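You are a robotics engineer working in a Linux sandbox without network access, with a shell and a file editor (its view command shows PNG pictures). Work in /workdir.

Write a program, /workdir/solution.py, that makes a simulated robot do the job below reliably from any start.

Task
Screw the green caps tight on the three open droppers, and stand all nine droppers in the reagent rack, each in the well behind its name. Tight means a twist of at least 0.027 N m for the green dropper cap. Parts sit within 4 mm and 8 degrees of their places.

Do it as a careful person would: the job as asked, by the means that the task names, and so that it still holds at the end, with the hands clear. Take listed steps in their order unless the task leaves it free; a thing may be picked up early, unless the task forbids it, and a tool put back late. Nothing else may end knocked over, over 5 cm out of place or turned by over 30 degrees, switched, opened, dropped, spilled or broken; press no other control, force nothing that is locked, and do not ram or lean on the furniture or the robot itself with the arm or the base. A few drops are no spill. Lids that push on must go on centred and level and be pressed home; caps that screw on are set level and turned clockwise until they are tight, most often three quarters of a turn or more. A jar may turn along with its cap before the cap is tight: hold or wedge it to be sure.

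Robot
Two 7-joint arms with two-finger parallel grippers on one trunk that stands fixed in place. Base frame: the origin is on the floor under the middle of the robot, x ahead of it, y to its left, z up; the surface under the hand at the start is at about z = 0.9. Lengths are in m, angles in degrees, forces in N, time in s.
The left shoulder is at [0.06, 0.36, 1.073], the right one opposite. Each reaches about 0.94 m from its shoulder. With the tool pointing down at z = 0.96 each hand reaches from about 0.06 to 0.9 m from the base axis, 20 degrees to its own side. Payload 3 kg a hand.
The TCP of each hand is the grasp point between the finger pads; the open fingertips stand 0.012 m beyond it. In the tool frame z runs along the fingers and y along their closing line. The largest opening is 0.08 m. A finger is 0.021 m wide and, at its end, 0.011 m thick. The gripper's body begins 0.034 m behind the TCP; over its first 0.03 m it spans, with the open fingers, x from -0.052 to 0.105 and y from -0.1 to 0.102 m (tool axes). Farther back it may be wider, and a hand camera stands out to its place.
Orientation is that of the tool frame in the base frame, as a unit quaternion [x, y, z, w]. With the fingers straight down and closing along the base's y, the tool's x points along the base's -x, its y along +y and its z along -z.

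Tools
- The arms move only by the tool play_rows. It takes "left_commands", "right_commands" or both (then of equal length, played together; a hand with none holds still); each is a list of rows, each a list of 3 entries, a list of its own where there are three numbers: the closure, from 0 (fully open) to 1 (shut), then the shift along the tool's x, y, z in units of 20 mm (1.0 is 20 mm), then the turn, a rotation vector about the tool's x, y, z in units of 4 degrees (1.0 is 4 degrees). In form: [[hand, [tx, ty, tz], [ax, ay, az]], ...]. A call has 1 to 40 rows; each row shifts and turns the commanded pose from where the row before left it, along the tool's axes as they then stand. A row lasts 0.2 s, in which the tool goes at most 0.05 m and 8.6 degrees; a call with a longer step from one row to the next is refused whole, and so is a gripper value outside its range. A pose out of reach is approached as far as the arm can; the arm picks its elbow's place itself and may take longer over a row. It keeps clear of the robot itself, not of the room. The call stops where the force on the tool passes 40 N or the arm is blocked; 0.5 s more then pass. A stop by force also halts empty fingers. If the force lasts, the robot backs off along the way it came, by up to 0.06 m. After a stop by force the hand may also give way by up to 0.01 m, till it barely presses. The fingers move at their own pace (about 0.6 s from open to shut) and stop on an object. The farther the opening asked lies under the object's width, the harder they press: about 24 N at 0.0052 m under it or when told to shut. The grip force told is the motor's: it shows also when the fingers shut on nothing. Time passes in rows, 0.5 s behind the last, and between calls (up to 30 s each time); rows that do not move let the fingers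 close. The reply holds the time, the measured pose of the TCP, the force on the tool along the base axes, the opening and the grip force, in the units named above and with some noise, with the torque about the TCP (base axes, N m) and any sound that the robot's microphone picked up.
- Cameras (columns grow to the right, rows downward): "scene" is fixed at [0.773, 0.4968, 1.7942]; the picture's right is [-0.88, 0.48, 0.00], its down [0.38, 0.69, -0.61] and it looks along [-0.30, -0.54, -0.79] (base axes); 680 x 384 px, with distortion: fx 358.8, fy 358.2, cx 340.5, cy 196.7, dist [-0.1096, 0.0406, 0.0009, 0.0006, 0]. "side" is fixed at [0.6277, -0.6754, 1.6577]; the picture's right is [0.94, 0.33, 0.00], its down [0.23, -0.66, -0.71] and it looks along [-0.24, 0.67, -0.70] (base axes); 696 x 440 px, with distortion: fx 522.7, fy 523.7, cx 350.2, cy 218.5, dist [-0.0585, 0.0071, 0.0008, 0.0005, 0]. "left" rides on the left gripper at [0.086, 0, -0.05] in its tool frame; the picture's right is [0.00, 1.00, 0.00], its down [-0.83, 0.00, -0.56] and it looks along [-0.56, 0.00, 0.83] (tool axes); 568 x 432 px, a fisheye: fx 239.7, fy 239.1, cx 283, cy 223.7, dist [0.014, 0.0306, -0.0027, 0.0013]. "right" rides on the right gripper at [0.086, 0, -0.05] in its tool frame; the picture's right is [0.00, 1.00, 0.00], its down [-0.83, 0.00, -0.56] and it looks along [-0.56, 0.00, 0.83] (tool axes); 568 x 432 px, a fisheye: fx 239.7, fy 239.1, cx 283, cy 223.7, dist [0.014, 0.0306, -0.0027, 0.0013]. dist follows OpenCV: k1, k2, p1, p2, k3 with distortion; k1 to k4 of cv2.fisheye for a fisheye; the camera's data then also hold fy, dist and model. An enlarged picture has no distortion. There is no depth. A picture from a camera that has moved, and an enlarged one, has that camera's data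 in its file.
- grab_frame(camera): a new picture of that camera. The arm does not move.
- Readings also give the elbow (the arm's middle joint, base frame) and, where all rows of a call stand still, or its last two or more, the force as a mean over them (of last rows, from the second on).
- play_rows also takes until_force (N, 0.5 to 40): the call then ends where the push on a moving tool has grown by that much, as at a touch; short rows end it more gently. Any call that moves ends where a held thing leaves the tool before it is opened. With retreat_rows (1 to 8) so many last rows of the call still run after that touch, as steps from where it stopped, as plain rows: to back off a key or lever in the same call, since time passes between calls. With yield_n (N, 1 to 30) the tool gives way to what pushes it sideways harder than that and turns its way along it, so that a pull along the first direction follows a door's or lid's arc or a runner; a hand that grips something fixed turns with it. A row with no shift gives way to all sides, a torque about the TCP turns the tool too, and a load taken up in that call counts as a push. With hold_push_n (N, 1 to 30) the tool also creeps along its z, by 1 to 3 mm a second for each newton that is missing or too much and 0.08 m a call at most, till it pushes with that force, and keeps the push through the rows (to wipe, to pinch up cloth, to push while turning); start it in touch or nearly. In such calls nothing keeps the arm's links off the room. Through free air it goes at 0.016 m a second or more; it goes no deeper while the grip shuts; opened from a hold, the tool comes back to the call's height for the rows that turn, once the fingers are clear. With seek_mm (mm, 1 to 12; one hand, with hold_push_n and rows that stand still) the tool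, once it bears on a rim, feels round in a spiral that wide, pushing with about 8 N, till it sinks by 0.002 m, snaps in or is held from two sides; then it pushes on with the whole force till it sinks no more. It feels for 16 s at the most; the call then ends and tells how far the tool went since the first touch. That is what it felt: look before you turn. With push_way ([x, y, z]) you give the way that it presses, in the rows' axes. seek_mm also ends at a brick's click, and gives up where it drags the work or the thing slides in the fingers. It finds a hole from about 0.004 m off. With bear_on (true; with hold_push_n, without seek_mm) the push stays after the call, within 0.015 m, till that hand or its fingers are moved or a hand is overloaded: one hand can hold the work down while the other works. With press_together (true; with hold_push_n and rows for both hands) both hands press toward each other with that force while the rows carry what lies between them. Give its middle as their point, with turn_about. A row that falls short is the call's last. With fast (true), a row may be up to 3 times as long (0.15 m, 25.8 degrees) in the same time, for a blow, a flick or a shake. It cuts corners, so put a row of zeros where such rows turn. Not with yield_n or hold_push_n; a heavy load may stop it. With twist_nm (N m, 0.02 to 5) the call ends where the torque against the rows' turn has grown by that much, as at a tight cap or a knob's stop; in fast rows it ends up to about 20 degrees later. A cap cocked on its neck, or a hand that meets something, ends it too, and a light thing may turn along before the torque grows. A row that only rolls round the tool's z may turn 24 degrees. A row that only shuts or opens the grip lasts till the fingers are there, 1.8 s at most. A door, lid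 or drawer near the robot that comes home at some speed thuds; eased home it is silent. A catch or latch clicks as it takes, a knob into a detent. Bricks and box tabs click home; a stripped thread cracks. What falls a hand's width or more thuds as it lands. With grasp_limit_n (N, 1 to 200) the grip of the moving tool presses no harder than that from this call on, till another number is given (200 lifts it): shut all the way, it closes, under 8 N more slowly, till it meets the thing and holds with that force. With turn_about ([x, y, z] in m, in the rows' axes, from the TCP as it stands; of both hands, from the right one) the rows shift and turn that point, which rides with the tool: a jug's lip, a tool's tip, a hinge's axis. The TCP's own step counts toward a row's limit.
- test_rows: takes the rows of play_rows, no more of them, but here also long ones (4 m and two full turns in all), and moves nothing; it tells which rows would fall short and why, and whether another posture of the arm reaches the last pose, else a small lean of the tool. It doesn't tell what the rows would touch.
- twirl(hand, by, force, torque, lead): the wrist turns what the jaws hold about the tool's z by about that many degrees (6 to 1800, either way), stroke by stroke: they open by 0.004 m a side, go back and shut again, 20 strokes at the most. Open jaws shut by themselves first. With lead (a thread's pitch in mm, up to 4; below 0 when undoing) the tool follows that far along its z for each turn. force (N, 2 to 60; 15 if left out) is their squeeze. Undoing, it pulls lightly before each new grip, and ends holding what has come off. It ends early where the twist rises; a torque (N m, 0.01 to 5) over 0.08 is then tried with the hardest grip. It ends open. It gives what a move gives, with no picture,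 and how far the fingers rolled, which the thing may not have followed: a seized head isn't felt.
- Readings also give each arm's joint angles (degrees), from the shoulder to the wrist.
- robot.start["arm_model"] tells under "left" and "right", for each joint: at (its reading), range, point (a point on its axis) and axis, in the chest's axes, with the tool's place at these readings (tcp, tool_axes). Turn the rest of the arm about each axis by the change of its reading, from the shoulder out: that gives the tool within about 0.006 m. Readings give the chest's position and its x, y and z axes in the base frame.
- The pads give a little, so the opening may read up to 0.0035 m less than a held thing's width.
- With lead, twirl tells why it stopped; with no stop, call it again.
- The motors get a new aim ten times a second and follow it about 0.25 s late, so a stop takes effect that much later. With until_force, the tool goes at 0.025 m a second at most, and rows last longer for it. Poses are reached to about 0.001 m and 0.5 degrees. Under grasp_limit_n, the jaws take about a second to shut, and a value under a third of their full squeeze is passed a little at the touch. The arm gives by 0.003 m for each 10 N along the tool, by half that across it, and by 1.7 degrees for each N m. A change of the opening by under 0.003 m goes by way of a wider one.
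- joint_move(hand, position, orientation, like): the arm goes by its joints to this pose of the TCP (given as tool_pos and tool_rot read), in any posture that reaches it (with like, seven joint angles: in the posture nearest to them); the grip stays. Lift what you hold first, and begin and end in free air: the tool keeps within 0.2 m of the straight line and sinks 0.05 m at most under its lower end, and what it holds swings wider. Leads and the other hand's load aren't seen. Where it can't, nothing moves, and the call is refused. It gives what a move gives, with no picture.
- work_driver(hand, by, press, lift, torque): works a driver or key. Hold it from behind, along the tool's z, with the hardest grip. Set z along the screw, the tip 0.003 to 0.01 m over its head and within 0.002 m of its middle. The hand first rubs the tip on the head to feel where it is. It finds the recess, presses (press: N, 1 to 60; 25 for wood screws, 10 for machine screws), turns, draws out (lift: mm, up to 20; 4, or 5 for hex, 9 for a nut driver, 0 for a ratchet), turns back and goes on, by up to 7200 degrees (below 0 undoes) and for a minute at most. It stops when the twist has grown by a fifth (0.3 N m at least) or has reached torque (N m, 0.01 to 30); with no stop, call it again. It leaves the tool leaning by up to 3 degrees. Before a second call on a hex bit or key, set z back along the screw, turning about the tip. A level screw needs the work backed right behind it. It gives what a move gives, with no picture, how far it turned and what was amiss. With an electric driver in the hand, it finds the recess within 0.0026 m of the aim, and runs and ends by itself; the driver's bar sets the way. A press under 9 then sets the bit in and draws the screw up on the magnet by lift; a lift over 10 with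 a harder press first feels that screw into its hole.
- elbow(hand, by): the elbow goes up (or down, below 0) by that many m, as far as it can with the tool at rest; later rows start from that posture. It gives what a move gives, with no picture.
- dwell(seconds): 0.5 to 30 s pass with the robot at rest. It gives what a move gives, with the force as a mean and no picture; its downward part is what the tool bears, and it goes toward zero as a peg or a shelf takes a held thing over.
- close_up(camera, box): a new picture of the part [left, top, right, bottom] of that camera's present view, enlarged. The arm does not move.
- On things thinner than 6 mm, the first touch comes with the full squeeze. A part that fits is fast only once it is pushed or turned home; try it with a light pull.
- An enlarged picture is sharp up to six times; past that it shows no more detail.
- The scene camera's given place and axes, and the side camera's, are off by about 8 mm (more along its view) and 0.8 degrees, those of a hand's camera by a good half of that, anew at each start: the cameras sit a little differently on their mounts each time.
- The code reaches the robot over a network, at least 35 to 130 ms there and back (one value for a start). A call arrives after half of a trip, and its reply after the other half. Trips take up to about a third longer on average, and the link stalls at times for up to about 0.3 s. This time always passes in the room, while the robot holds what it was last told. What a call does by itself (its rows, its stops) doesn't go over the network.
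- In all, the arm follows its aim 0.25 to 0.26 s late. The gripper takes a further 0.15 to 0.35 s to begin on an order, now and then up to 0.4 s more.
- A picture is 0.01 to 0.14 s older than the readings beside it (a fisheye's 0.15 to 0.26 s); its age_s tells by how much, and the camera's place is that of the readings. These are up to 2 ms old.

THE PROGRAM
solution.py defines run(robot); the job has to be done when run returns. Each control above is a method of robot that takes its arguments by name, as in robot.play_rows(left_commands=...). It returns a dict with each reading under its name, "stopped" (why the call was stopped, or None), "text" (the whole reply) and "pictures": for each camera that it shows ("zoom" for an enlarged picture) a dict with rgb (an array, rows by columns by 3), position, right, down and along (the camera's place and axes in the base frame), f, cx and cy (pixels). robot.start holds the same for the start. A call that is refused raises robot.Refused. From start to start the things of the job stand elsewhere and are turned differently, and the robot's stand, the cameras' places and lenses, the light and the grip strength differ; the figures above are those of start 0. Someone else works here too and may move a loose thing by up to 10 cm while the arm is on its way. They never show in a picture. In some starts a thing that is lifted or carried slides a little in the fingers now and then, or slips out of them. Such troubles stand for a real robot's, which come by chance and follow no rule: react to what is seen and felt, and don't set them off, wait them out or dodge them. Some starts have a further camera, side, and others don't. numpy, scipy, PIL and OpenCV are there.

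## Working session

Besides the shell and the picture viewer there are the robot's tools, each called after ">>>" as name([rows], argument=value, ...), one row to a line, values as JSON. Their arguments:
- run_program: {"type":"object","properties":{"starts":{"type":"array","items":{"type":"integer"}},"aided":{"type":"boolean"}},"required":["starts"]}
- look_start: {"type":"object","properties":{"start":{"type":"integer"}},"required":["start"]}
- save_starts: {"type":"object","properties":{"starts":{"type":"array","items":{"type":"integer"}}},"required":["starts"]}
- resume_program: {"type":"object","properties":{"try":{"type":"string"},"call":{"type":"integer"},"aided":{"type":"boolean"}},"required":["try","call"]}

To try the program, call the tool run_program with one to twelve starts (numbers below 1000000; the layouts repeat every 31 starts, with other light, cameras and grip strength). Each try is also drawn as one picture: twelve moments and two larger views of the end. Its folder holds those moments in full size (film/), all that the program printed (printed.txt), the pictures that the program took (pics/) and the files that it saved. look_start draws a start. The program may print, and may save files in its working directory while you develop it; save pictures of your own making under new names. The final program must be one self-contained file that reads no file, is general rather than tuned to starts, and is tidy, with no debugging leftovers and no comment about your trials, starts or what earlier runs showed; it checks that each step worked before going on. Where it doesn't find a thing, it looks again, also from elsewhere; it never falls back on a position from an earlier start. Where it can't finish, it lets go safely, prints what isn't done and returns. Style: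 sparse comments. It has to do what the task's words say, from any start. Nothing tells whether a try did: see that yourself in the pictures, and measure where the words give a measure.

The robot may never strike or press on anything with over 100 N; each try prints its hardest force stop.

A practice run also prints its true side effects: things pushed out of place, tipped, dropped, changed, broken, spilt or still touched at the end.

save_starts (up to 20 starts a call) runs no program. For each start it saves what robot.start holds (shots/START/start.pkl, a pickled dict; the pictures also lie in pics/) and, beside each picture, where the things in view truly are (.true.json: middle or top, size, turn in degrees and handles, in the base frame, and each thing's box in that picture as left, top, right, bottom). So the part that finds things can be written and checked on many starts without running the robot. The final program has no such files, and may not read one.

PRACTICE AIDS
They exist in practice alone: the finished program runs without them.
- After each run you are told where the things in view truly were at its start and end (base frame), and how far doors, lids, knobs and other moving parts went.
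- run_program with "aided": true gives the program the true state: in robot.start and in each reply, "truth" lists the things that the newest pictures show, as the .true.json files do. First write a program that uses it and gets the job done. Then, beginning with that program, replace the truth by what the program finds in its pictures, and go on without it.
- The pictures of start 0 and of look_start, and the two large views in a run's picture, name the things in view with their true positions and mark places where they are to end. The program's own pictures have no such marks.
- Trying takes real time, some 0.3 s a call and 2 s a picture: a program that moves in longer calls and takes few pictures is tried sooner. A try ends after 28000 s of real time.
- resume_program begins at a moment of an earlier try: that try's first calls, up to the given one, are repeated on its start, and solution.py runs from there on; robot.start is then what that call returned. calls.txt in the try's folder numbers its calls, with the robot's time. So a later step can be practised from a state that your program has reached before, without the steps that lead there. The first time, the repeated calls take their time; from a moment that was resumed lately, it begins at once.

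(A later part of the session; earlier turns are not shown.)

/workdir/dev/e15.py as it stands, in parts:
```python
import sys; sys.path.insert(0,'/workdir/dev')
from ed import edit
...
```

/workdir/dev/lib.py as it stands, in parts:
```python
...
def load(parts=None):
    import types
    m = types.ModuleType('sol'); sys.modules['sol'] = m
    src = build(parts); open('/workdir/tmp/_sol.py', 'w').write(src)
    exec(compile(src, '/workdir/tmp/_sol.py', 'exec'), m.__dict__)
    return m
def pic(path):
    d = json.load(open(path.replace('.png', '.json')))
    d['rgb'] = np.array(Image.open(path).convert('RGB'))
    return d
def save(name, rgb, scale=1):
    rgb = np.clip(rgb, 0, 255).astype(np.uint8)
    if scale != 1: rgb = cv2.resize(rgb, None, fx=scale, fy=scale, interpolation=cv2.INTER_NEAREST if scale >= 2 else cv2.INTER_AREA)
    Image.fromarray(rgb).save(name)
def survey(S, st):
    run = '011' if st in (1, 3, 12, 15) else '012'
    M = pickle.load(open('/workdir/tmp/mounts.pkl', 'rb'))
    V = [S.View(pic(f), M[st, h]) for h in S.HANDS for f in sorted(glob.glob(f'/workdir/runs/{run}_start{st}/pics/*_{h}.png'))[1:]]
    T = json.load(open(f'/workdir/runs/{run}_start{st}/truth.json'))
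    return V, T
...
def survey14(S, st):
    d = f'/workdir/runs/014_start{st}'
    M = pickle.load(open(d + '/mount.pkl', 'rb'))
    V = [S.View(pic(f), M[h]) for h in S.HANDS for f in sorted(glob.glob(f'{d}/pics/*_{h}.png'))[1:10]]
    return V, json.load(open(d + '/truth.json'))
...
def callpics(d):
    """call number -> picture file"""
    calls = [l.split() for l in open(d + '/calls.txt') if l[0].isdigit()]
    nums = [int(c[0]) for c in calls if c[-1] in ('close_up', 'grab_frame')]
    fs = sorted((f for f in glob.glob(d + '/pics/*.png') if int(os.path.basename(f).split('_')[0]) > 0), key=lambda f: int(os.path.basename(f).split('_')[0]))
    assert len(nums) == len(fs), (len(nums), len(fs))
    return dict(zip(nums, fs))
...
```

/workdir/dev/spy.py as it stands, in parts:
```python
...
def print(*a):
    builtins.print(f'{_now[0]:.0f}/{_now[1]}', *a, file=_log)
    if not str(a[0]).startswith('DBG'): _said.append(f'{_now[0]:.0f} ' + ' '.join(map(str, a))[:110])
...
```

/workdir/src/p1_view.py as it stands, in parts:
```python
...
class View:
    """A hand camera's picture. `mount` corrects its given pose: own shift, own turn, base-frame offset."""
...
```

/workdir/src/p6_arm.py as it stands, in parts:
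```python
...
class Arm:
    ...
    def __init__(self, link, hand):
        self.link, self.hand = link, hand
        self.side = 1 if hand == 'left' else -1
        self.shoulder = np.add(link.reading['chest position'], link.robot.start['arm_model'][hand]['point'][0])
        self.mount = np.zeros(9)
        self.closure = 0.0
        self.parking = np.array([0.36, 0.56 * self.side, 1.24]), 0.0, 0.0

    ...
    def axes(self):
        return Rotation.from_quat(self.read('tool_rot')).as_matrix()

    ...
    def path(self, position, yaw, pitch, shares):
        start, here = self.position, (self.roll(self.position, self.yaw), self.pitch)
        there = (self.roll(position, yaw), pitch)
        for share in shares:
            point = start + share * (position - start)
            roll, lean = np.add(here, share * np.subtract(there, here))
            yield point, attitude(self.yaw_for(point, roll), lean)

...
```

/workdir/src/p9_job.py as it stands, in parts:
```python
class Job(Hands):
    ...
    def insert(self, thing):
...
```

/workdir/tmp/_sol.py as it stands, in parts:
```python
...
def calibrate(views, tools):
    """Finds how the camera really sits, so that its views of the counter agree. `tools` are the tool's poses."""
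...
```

View /workdir/runs/028_start112/film.png

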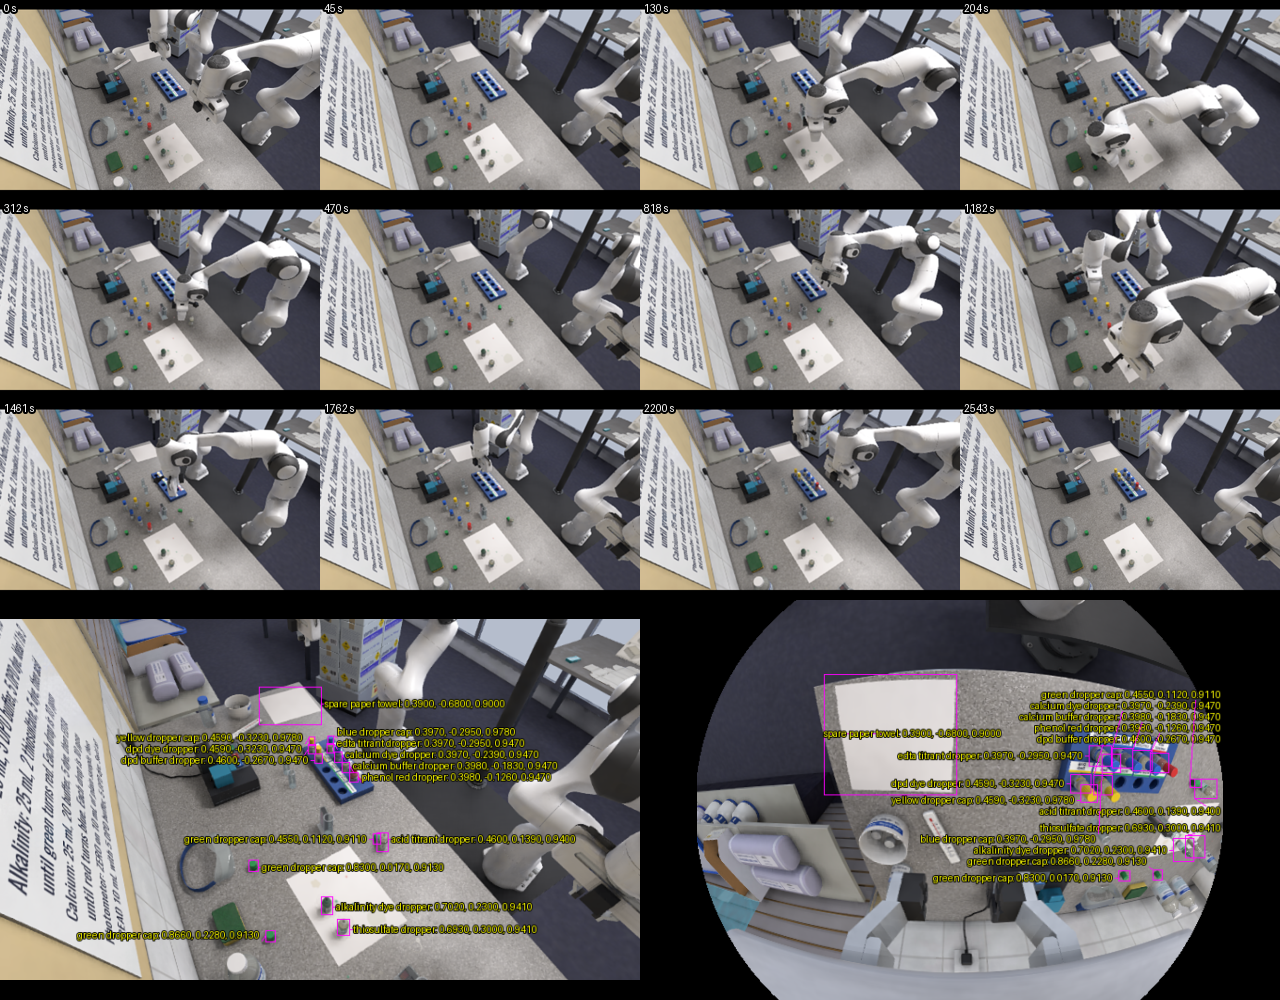

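```bash
cd /workdir; cat > dev/sheet.py <<'E'
import sys; sys.path.insert(0,'/workdir/dev')
from lib import *
d='/workdir/runs/%s_start%s'%(sys.argv[1],sys.argv[2]); t0,t1=float(sys.argv[3]),float(sys.argv[4])
P=callpics(d); T={int(l.split()[0]):float(l.split()[1]) for l in open(d+'/calls.txt') if l[0].isdigit()}
tiles=[]; last=-99
for c,f in sorted(P.items()):
    if not t0<=T[c]<=t1: continue
    if 'zoom' not in f:
        if T[c]-last>20: print(c,T[c],'frame')
        last=T[c]; continue
    p=pic(f); im=cv2.resize(p['rgb'],(208,208),interpolation=cv2.INTER_AREA)
    pos,al=np.array(p['position']),np.array(p['along']); hit=pos+al*(0.912-pos[2])/al[2]
    cv2.putText(im,f'{c} {T[c]:.0f}s',(2,14),0,0.5,(255,255,0),1)
    print(c,T[c],os.path.basename(f),pos.round(3),hit[:2].round(3))
    tiles.append(im)
n=6
tiles+= [np.zeros_like(tiles[0])]*(-len(tiles)%n)
save('/workdir/tmp/sheet.png',np.vstack([np.hstack(tiles[i:i+n]) for i in range(0,len(tiles),n)]))
E
python3 dev/sheet.py 028 112 150 1350
```

```text
76 151.6 frame
95 194.6 114_zoom.png [0.676 0.14  1.007] [0.779 0.181]
100 202.0 119_zoom.png [0.724 0.163 1.004] [0.783 0.184]
108 217.4 129_zoom.png [0.402 0.072 1.   ] [0.454 0.042]
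117 235.6 frame
148 297.7 173_zoom.png [ 0.589 -0.031  1.018] [0.481 0.028]
153 307.8 178_zoom.png [0.401 0.076 1.004] [0.456 0.044]
160 319.1 186_zoom.png [0.402 0.072 0.999] [0.454 0.043]
169 337.7 frame
199 401.1 228_zoom.png [ 0.589 -0.032  1.018] [0.481 0.026]
204 410.9 233_zoom.png [0.405 0.108 0.973] [0.461 0.045]
215 428.6 245_zoom.png [0.479 0.044 1.076] [0.504 0.084]
222 444.6 frame
252 500.2 285_zoom.png [0.532 0.12  1.017] [0.465 0.019]
258 515.3 291_zoom.png [ 0.402 -0.079  1.   ] [0.459 0.006]
268 534.0 302_zoom.png [0.487 0.226 1.053] [0.519 0.202]
277 552.2 frame
309 620.0 345_zoom.png [0.482 0.23  1.06 ] [0.513 0.201]
318 637.4 354_zoom.png [ 0.382 -0.02   0.961] [0.47 0.03]
326 655.4 frame
357 718.0 395_zoom.png [ 0.351 -0.03   1.007] [0.448 0.024]
362 726.6 400_zoom.png [ 0.387 -0.009  0.956] [0.466 0.035]
369 738.2 407_zoom.png [ 0.391 -0.014  0.955] [0.47 0.03]
378 757.6 frame
408 820.0 448_zoom.png [ 0.356 -0.046  1.007] [0.451 0.01 ]
413 828.2 453_zoom.png [ 0.389 -0.025  0.985] [0.462 0.018]
422 844.3 462_zoom.png [0.405 0.1   0.976] [0.457 0.048]
432 864.2 frame
463 930.7 505_zoom.png [ 0.567 -0.059  1.019] [0.479 0.029]
468 941.2 510_zoom.png [0.401 0.104 0.981] [0.457 0.048]
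478 958.1 520_zoom.png [0.484 0.049 1.067] [0.511 0.083]
486 975.1 frame
517 1039.2 561_zoom.png [0.488 0.05  1.067] [0.515 0.084]
527 1057.8 frame
559 1124.7 604_zoom.png [ 0.391 -0.016  0.959] [0.476 0.034]
569 1145.4 614_zoom.png [0.482 0.232 1.042] [0.511 0.21 ]
578 1164.8 frame
609 1230.0 655_zoom.png [0.36  0.32  1.007] [0.447 0.254]
615 1245.9 662_zoom.png [0.522 0.156 0.981] [0.479 0.224]
625 1265.2 672_zoom.png [ 0.399 -0.026  1.   ] [0.479 0.036]
634 1284.7 frame
664 1348.3 712_zoom.png [ 0.368 -0.051  1.006] [0.457 0.016]
```

View /workdir/tmp/sheet.png

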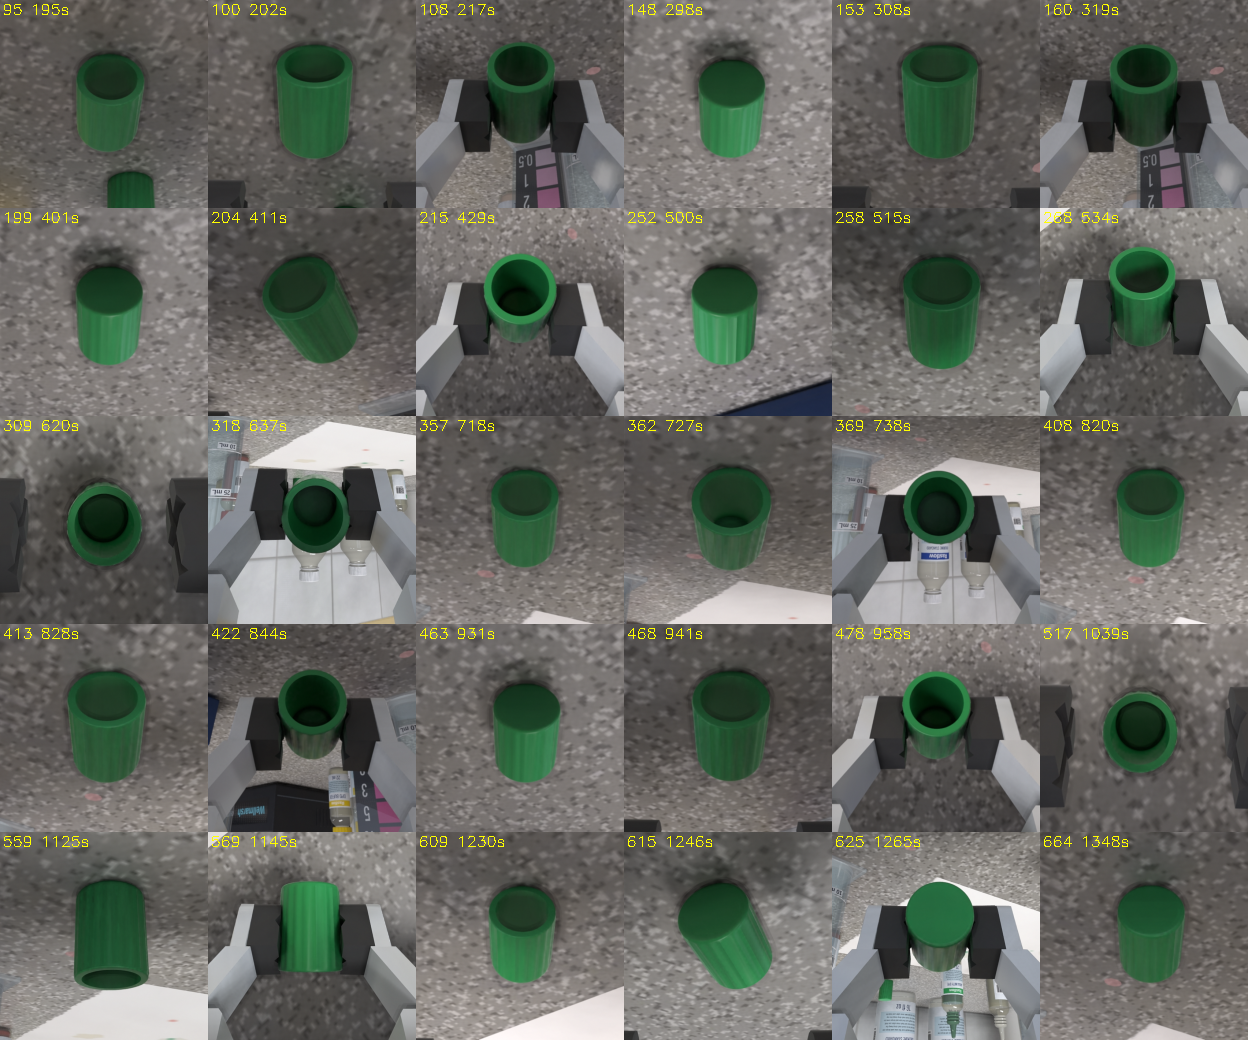

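```bash
cd /workdir; python3 dev/sheet.py 028 107 380 1720 | tr '\n' ';'; cp tmp/sheet.png tmp/sheet107.png
```

```text
203 401.0 236_zoom.png [0.335 0.039 1.027] [0.411 0.059];213 419.0 247_zoom.png [0.74  0.055 1.096] [0.745 0.067];229 449.1 frame;261 509.4 298_zoom.png [0.791 0.262 1.06 ] [0.791 0.304];274 530.8 311_zoom.png [0.594 0.255 0.97 ] [0.499 0.182];286 553.5 frame;317 612.2 357_zoom.png [0.405 0.108 1.045] [0.525 0.204];321 618.9 361_zoom.png [0.484 0.174 1.101] [0.455 0.152];333 637.8 373_zoom.png [0.486 0.17  1.053] [0.466 0.154];341 655.8 frame;372 712.4 414_zoom.png [0.402 0.107 1.044] [0.525 0.202];376 719.0 419_zoom.png [0.5   0.178 1.053] [0.469 0.153];388 739.7 431_zoom.png [0.609 0.23  0.988] [0.463 0.169];397 760.6 frame;429 823.9 474_zoom.png [0.502 0.182 1.068] [0.463 0.159];440 844.4 485_zoom.png [0.595 0.251 0.97 ] [0.497 0.176];450 863.8 frame;481 925.5 528_zoom.png [0.419 0.108 1.011] [0.508 0.18 ];485 933.5 532_zoom.png [0.627 0.282 1.008] [0.54  0.213];490 941.5 537_zoom.png [0.598 0.249 0.959] [0.52  0.189];500 958.1 547_zoom.png [0.6   0.238 0.958] [0.517 0.19 ];510 978.0 frame;541 1044.5 590_zoom.png [0.406 0.132 1.047] [0.54  0.209];545 1051.3 594_zoom.png [0.517 0.192 1.051] [0.482 0.174];556 1071.7 605_zoom.png [0.598 0.256 0.969] [0.504 0.185];566 1092.6 frame;598 1158.3 649_zoom.png [0.504 0.181 1.094] [0.457 0.16 ];608 1180.2 659_zoom.png [0.597 0.253 0.97 ] [0.501 0.18 ];618 1200.1 frame;649 1268.3 701_zoom.png [0.417 0.112 1.021] [0.517 0.188];653 1276.3 705_zoom.png [0.633 0.275 1.007] [0.545 0.208];658 1284.1 711_zoom.png [0.599 0.25  0.986] [0.502 0.175];666 1298.8 719_zoom.png [0.602 0.241 0.99 ] [0.489 0.175];674 1317.2 frame;705 1382.5 759_zoom.png [0.406 0.126 1.043] [0.537 0.203];709 1389.9 763_zoom.png [0.509 0.187 1.068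] [0.471 0.165];719 1410.7 773_zoom.png [0.599 0.255 0.969] [0.504 0.182];730 1433.0 frame;762 1498.5 817_zoom.png [0.504 0.187 1.067] [0.465 0.165];772 1519.2 828_zoom.png [0.598 0.256 0.969] [0.503 0.183];783 1540.9 frame;814 1609.2 871_zoom.png [0.416 0.116 1.011] [0.51  0.183];818 1617.4 875_zoom.png [0.637 0.277 1.004] [0.55  0.214];823 1628.1 880_zoom.png [0.497 0.174 1.062] [0.485 0.164];833 1642.9 890_zoom.png [0.492 0.168 1.07 ] [0.479 0.158];841 1661.8 frame;
```

View /workdir/tmp/sheet107.png

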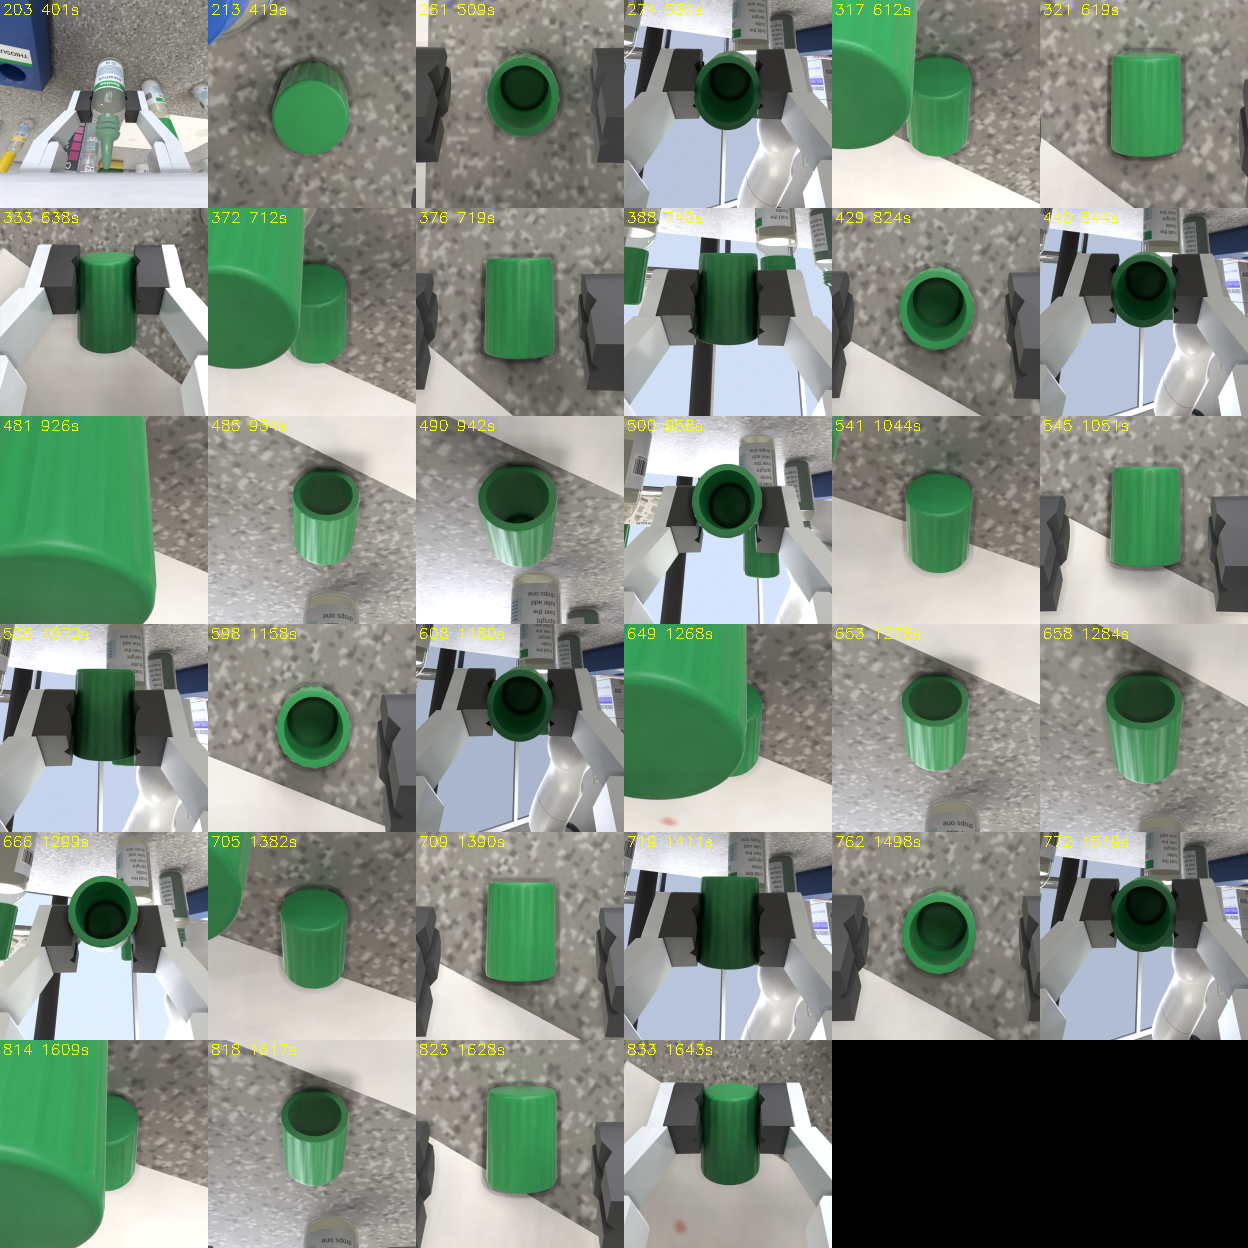

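```bash
cd /workdir; python3 dev/sheet.py 028 106 150 1250 | tr '\n' ';'; cp tmp/sheet.png tmp/sheet106.png; echo; python3 dev/sheet.py 028 102 0 950 | tr '\n' ';'; cp tmp/sheet.png tmp/sheet102.png
```

```text
76 159.3 094_zoom.png [0.434 0.059 1.067] [0.467 0.157];89 194.9 110_zoom.png [0.434 0.06  1.065] [0.468 0.158];98 211.8 120_zoom.png [0.378 0.136 1.066] [0.483 0.142];101 217.3 124_zoom.png [0.621 0.195 1.065] [0.716 0.236];110 234.6 134_zoom.png [0.338 0.04  1.03 ] [0.416 0.061];119 256.0 144_zoom.png [0.718 0.124 1.065] [0.8   0.187];127 273.2 153_zoom.png [0.339 0.242 1.031] [0.417 0.221];136 290.6 163_zoom.png [0.746 0.183 0.995] [0.826 0.173];145 305.4 173_zoom.png [0.414 0.146 1.085] [0.426 0.028];147 309.0 175_zoom.png [0.34  0.053 1.08 ] [0.454 0.065];149 312.0 178_zoom.png [0.332 0.05  1.064] [0.479 0.068];162 331.2 192_zoom.png [ 0.383 -0.013  1.068] [0.435 0.079];175 367.6 206_zoom.png [ 0.382 -0.013  1.066] [0.433 0.078];187 387.9 219_zoom.png [0.34  0.07  1.066] [0.444 0.059];192 397.2 225_zoom.png [0.742 0.078 1.012] [0.837 0.103];206 423.2 frame;236 481.2 frame;266 538.2 frame;296 597.4 frame;327 656.9 368_zoom.png [0.777 0.24  1.107] [0.975 0.131];332 668.5 frame;363 728.9 406_zoom.png [0.776 0.24  1.107] [0.974 0.127];367 734.8 410_zoom.png [0.782 0.248 1.121] [0.959 0.116];378 750.0 frame;409 812.6 454_zoom.png [0.776 0.236 1.105] [0.973 0.131];413 819.2 458_zoom.png [0.803 0.194 1.089] [1.158 0.107];423 843.3 468_zoom.png [0.498 0.072 1.125] [0.44  0.086];432 860.2 frame;462 920.3 509_zoom.png [0.737 0.043 1.042] [0.59  0.075];468 937.2 515_zoom.png [0.634 0.064 1.124] [0.655 0.06 ];476 953.6 frame;507 1021.0 556_zoom.png [0.741 0.044 1.043] [0.592 0.075];511 1030.3 560_zoom.png [0.502 0.092 1.031] [0.745 0.047];518 1045.5 frame;548 1108.4 598_zoom.png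 [0.741 0.051 1.049] [0.584 0.075];554 1124.6 604_zoom.png [0.625 0.058 1.127] [0.66  0.036];566 1148.8 617_zoom.png [0.608 0.183 0.966] [0.501 0.211];576 1170.2 frame;607 1233.8 659_zoom.png [0.576 0.263 1.016] [0.52  0.219];
2 2.1 frame;33 77.1 039_zoom.png [ 0.681 -0.101  1.085] [ 0.681 -0.151];42 93.7 050_zoom.png [0.479 0.126 1.08 ] [0.503 0.084];52 114.0 064_zoom.png [ 0.737 -0.069  0.996] [ 0.786 -0.004];60 127.5 074_zoom.png [0.48  0.056 1.086] [0.469 0.172];62 131.2 076_zoom.png [0.557 0.15  1.081] [0.442 0.138];64 134.3 079_zoom.png [0.565 0.153 1.067] [0.414 0.133];74 150.5 090_zoom.png [0.515 0.216 1.067] [0.464 0.124];87 186.6 107_zoom.png [0.517 0.22  1.066] [0.466 0.13 ];97 204.4 118_zoom.png [0.564 0.142 1.066] [0.46  0.147];103 220.3 126_zoom.png [0.659 0.211 1.033] [0.71  0.147];111 236.0 135_zoom.png [0.405 0.162 1.025] [0.415 0.086];119 253.2 144_zoom.png [0.785 0.07  1.157] [0.791 0.131];128 273.9 154_zoom.png [0.406 0.161 1.077] [0.418 0.05 ];130 277.3 157_zoom.png [0.334 0.069 1.078] [0.446 0.082];132 280.4 159_zoom.png [0.355 0.07  1.103] [0.403 0.076];146 300.9 174_zoom.png [0.377 0.005 1.063] [0.424 0.096];162 339.4 192_zoom.png [0.376 0.003 1.061] [0.424 0.093];172 357.4 203_zoom.png [0.332 0.085 1.061] [0.433 0.073];175 364.2 206_zoom.png [0.702 0.062 1.06 ] [0.799 0.088];183 381.5 215_zoom.png [0.334 0.214 1.026] [0.412 0.215];193 399.6 226_zoom.png [0.912 0.03  1.049] [0.925 0.031];202 414.9 236_zoom.png [0.384 0.29  1.082] [0.427 0.182];204 418.4 238_zoom.png [0.338 0.18  1.077] [0.442 0.224];207 421.8 241_zoom.png [0.388 0.193 1.123] [0.371 0.18 ];218 438.8 253_zoom.png [0.396 0.132 1.064] [0.419 0.234];230 473.0 266_zoom.png [0.399 0.133 1.059] [0.421 0.23 ];241 492.1 278_zoom.png [0.338 0.197 1.06 ] [0.437 0.215];244 496.0 281_zoom.png [0.387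 0.288 1.062] [0.424 0.194];257 525.5 frame;288 586.0 328_zoom.png [0.404 0.128 1.06 ] [0.427 0.226];300 609.7 340_zoom.png [0.377 0.278 1.06 ] [0.434 0.194];303 612.8 343_zoom.png [0.389 0.289 1.061] [0.428 0.195];315 640.3 frame;347 696.0 390_zoom.png [0.406 0.129 1.062] [0.428 0.229];358 718.4 401_zoom.png [0.38  0.277 1.061] [0.438 0.194];361 721.2 404_zoom.png [0.393 0.287 1.061] [0.432 0.193];374 750.0 frame;406 803.9 451_zoom.png [0.409 0.128 1.06 ] [0.431 0.225];416 825.2 462_zoom.png [0.386 0.278 1.062] [0.439 0.192];419 828.7 465_zoom.png [0.397 0.286 1.061] [0.435 0.192];432 858.2 frame;464 914.6 512_zoom.png [0.413 0.127 1.06 ] [0.434 0.227];474 935.6 522_zoom.png [0.384 0.272 1.061] [0.446 0.19 ];478 944.1 526_zoom.png [ 0.37  -0.352  1.14 ] [ 0.525 -0.352];479 944.8 527_zoom.png [ 0.37  -0.352  1.14 ] [ 0.525 -0.352];480 945.5 528_zoom.png [ 0.37  -0.352  1.14 ] [ 0.525 -0.352];481 946.1 529_zoom.png [ 0.37  -0.352  1.14 ] [ 0.525 -0.352];482 946.8 530_zoom.png [ 0.37  -0.352  1.14 ] [ 0.525 -0.352];483 947.4 531_zoom.png [ 0.37  -0.352  1.14 ] [ 0.525 -0.352];484 948.0 532_zoom.png [ 0.37  -0.352  1.14 ] [ 0.525 -0.352];485 948.5 533_zoom.png [ 0.37  -0.352  1.14 ] [ 0.525 -0.352];486 949.2 534_zoom.png [ 0.37  -0.352  1.14 ] [ 0.525 -0.352];
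```

View /workdir/tmp/sheet106.png

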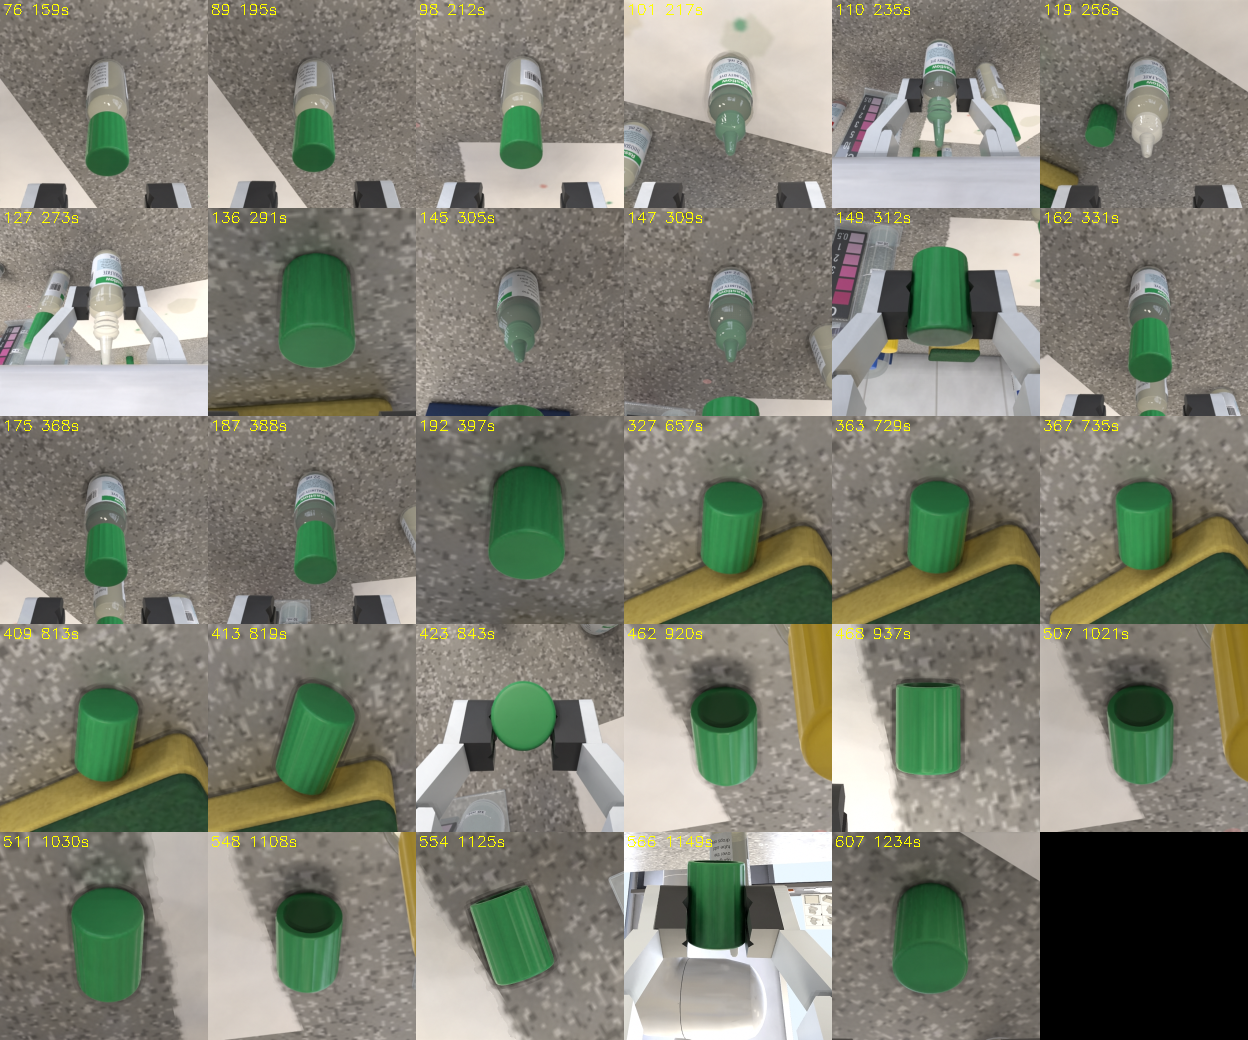

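View /workdir/tmp/sheet102.png

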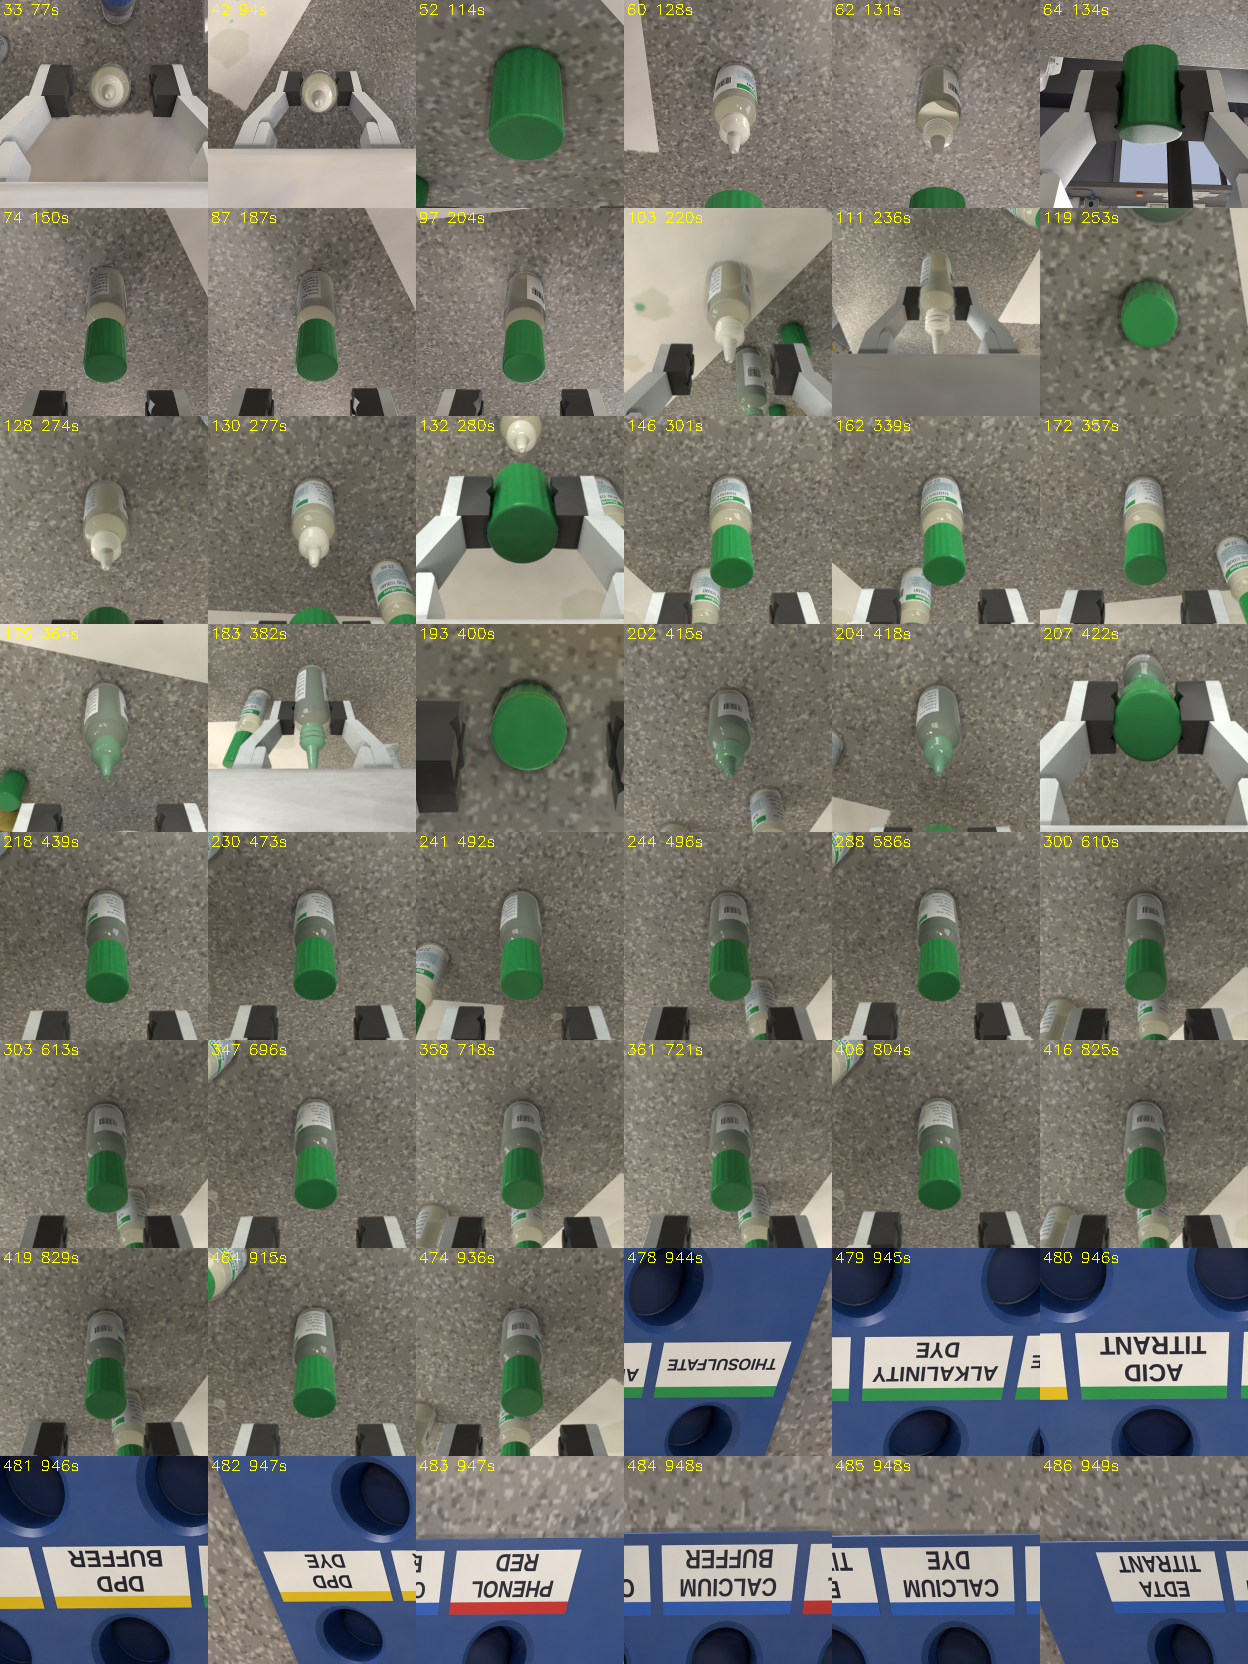

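```bash
cd /workdir; cat > dev/cache5.py <<'E'
import sys; sys.path.insert(0,'/workdir/dev')
from lib import *
import shutil
S=load()
run=sys.argv[1]
for st in sys.argv[2:]:
    d=f'/workdir/runs/{run}_start{st}'; P=callpics(d); M={}
    for h in S.HANDS:
        V=[S.View(pic(P[c])) for c in sorted(P)[:18] if P[c].endswith(f'_{h}.png')]
        C=np.array([[0,1,0],[-0.83,0,-0.56],[-0.56,0,0.83]]).T
        tools=[]
        for v in V:
            A=S.Rotation.from_matrix(v.axes@np.linalg.inv(C)).as_matrix(); tools.append((v.eye-A@[0.086,0,-0.05],A))
        M[h]=S.calibrate(V,tools)
    pickle.dump(M,open(d+'/mount.pkl','wb'))
    o=f'/workdir/tmp/keep/{run}_{st}'; os.makedirs(o,exist_ok=True)
    for c,f in P.items():
        if 'zoom' in f:
            Image.open(f).convert('RGB').save(f'{o}/{c}.jpg',quality=96,subsampling=0); shutil.copy(f.replace('.png','.json'),f'{o}/{c}.json')
E
export MALLOC_TRIM_THRESHOLD_=2000000000 MALLOC_MMAP_THRESHOLD_=2000000000
(python3 dev/cache5.py 028 101 102 103 104 105 106 > tmp/c5a.txt &  python3 dev/cache5.py 028 107 108 109 110 111 112 > tmp/c5b.txt; wait); cat tmp/c5a.txt tmp/c5b.txt | cut -c1-90; cat runs/028_start112/pics/173_zoom.json; python3 dev/sheet.py 028 110 100 900 | tr '\n' ';'
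```

```text
DBG calib 930 0.238 [ 2.53  3.37 -6.76  0.56  0.04 -0.22]
DBG calib 1056 0.163 [ 2.88  6.03 -0.63  0.1  -0.21 -0.01]
DBG calib 845 0.228 [ -1.42   4.53 -16.69  -0.05   0.12  -0.03]
DBG calib 1033 0.201 [ 2.15 -0.81 -4.56 -0.09 -0.17  0.12]
DBG calib 914 0.15 [-0.03 -4.9   2.5   0.02 -0.03  0.22]
DBG calib 853 0.161 [ 0.65 -2.69  7.77 -0.32  0.06 -0.22]
DBG calib 800 0.182 [ 4.15 -3.06 -5.94  0.05 -0.24 -0.1 ]
DBG calib 1076 0.174 [-0.75  2.81 -3.87 -0.23 -0.28  0.13]
DBG calib 929 0.21 [-1.8  -3.35  7.34  0.41  0.1   0.04]
DBG calib 902 0.155 [-5.62 -3.85 -6.13 -0.07 -0.27  0.13]
DBG calib 814 0.169 [ 1.53 -4.41 -5.17 -0.09  0.01  0.18]
DBG calib 1018 0.132 [-4.65 -2.65 -1.38  0.12 -0.41 -0.05]
DBG calib 866 0.171 [ 3.27  2.18 10.01 -0.33  0.09 -0.13]
DBG calib 919 0.204 [ 4.6   2.1  -8.53 -0.48 -0.15 -0.02]
DBG calib 822 0.206 [ 3.38 -3.22  2.27 -0.41 -0.08 -0.41]
DBG calib 989 0.192 [ 1.35  2.38 -8.08 -0.18  0.04  0.11]
DBG calib 811 0.196 [ 1.38 -5.63 -5.69 -0.19 -0.73 -0.26]
DBG calib 1084 0.233 [ 4.58  0.54  1.28  0.03  0.   -0.09]
DBG calib 828 0.229 [ 0.12 -3.07  2.97 -0.52  0.18 -0.82]
DBG calib 1007 0.201 [ 0.84 -2.08 -3.32 -0.44 -0.11 -0.44]
DBG calib 935 0.195 [ 0.55 -1.15 -4.19  0.36  0.25  0.27]
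DBG calib 1106 0.191 [ 4.04  1.54  0.91 -0.05 -0.19  0.11]
DBG calib 775 0.21 [-0.72  3.28  3.78 -0.43 -0.13 -0.38]
DBG calib 960 0.139 [-0.29  0.12 -1.35 -0.34 -0.3   0.01]
{"position": [0.589, -0.0309, 1.0181], "right": [-0.4818, -0.8763, 0.0017], "down": [-0.5719, 0.316, 0.757], "along": [-0.664, 0.3637, -0.6534], "f": 1378.5, "cx": 286.7, "cy": 282.1, "age_s": 0.237}51 120.5 063_zoom.png [0.724 0.272 1.105] [0.816 0.179];59 138.6 073_zoom.png [0.435 0.224 1.081] [0.466 0.114];61 142.5 075_zoom.png [0.376 0.116 1.08 ] [0.485 0.148];63 145.7 078_zoom.png [0.376 0.12  1.08 ] [0.486 0.149];76 165.8 093_zoom.png [0.431 0.06  1.066] [0.465 0.159];89 201.5 109_zoom.png [0.432 0.057 1.066] [0.467 0.156];98 219.1 119_zoom.png [0.377 0.134 1.065] [0.482 0.138];101 225.6 123_zoom.png [0.596 0.135 1.065] [0.648 0.225];109 241.8 132_zoom.png [0.313 0.199 1.03 ] [0.395 0.198];118 260.2 142_zoom.png [0.658 0.182 1.009] [0.714 0.149];130 283.3 frame;161 348.6 189_zoom.png [0.634 0.192 1.007] [0.732 0.143];166 359.2 194_zoom.png [0.837 0.088 1.004] [0.782 0.116];175 376.0 204_zoom.png [ 0.509 -0.018  0.999] [ 0.452 -0.002];184 395.5 frame;215 456.5 247_zoom.png [ 0.553 -0.028  1.016] [ 0.436 -0.   ];220 466.6 252_zoom.png [0.318 0.031 0.956] [0.406 0.006];229 481.4 262_zoom.png [0.43  0.019 1.115] [0.452 0.072];238 504.1 frame;270 570.4 306_zoom.png [0.434 0.022 1.116] [0.463 0.072];278 588.7 314_zoom.png [0.341 0.001 0.944] [0.406 0.009];286 606.8 frame;316 665.4 354_zoom.png [ 0.308 -0.003  1.007] [0.417 0.013];321 675.5 360_zoom.png [0.528 0.06  1.016] [0.421 0.005];330 692.3 369_zoom.png [0.434 0.016 1.05 ] [0.465 0.039];339 710.5 frame;371 780.4 412_zoom.png [0.397 0.088 1.007] [0.413 0.025];376 791.1 frame;408 857.2 450_zoom.png [0.308 0.134 1.03 ] [0.348 0.063];416 870.5 459_zoom.png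 [0.37  0.28  1.084] [0.41 0.17];418 874.0 461_zoom.png [0.318 0.169 1.081] [0.427 0.207];420 877.5 463_zoom.png [0.322 0.165 1.08 ] [0.427 0.209];433 897.2 476_zoom.png [0.377 0.115 1.065] [0.406 0.216];
```

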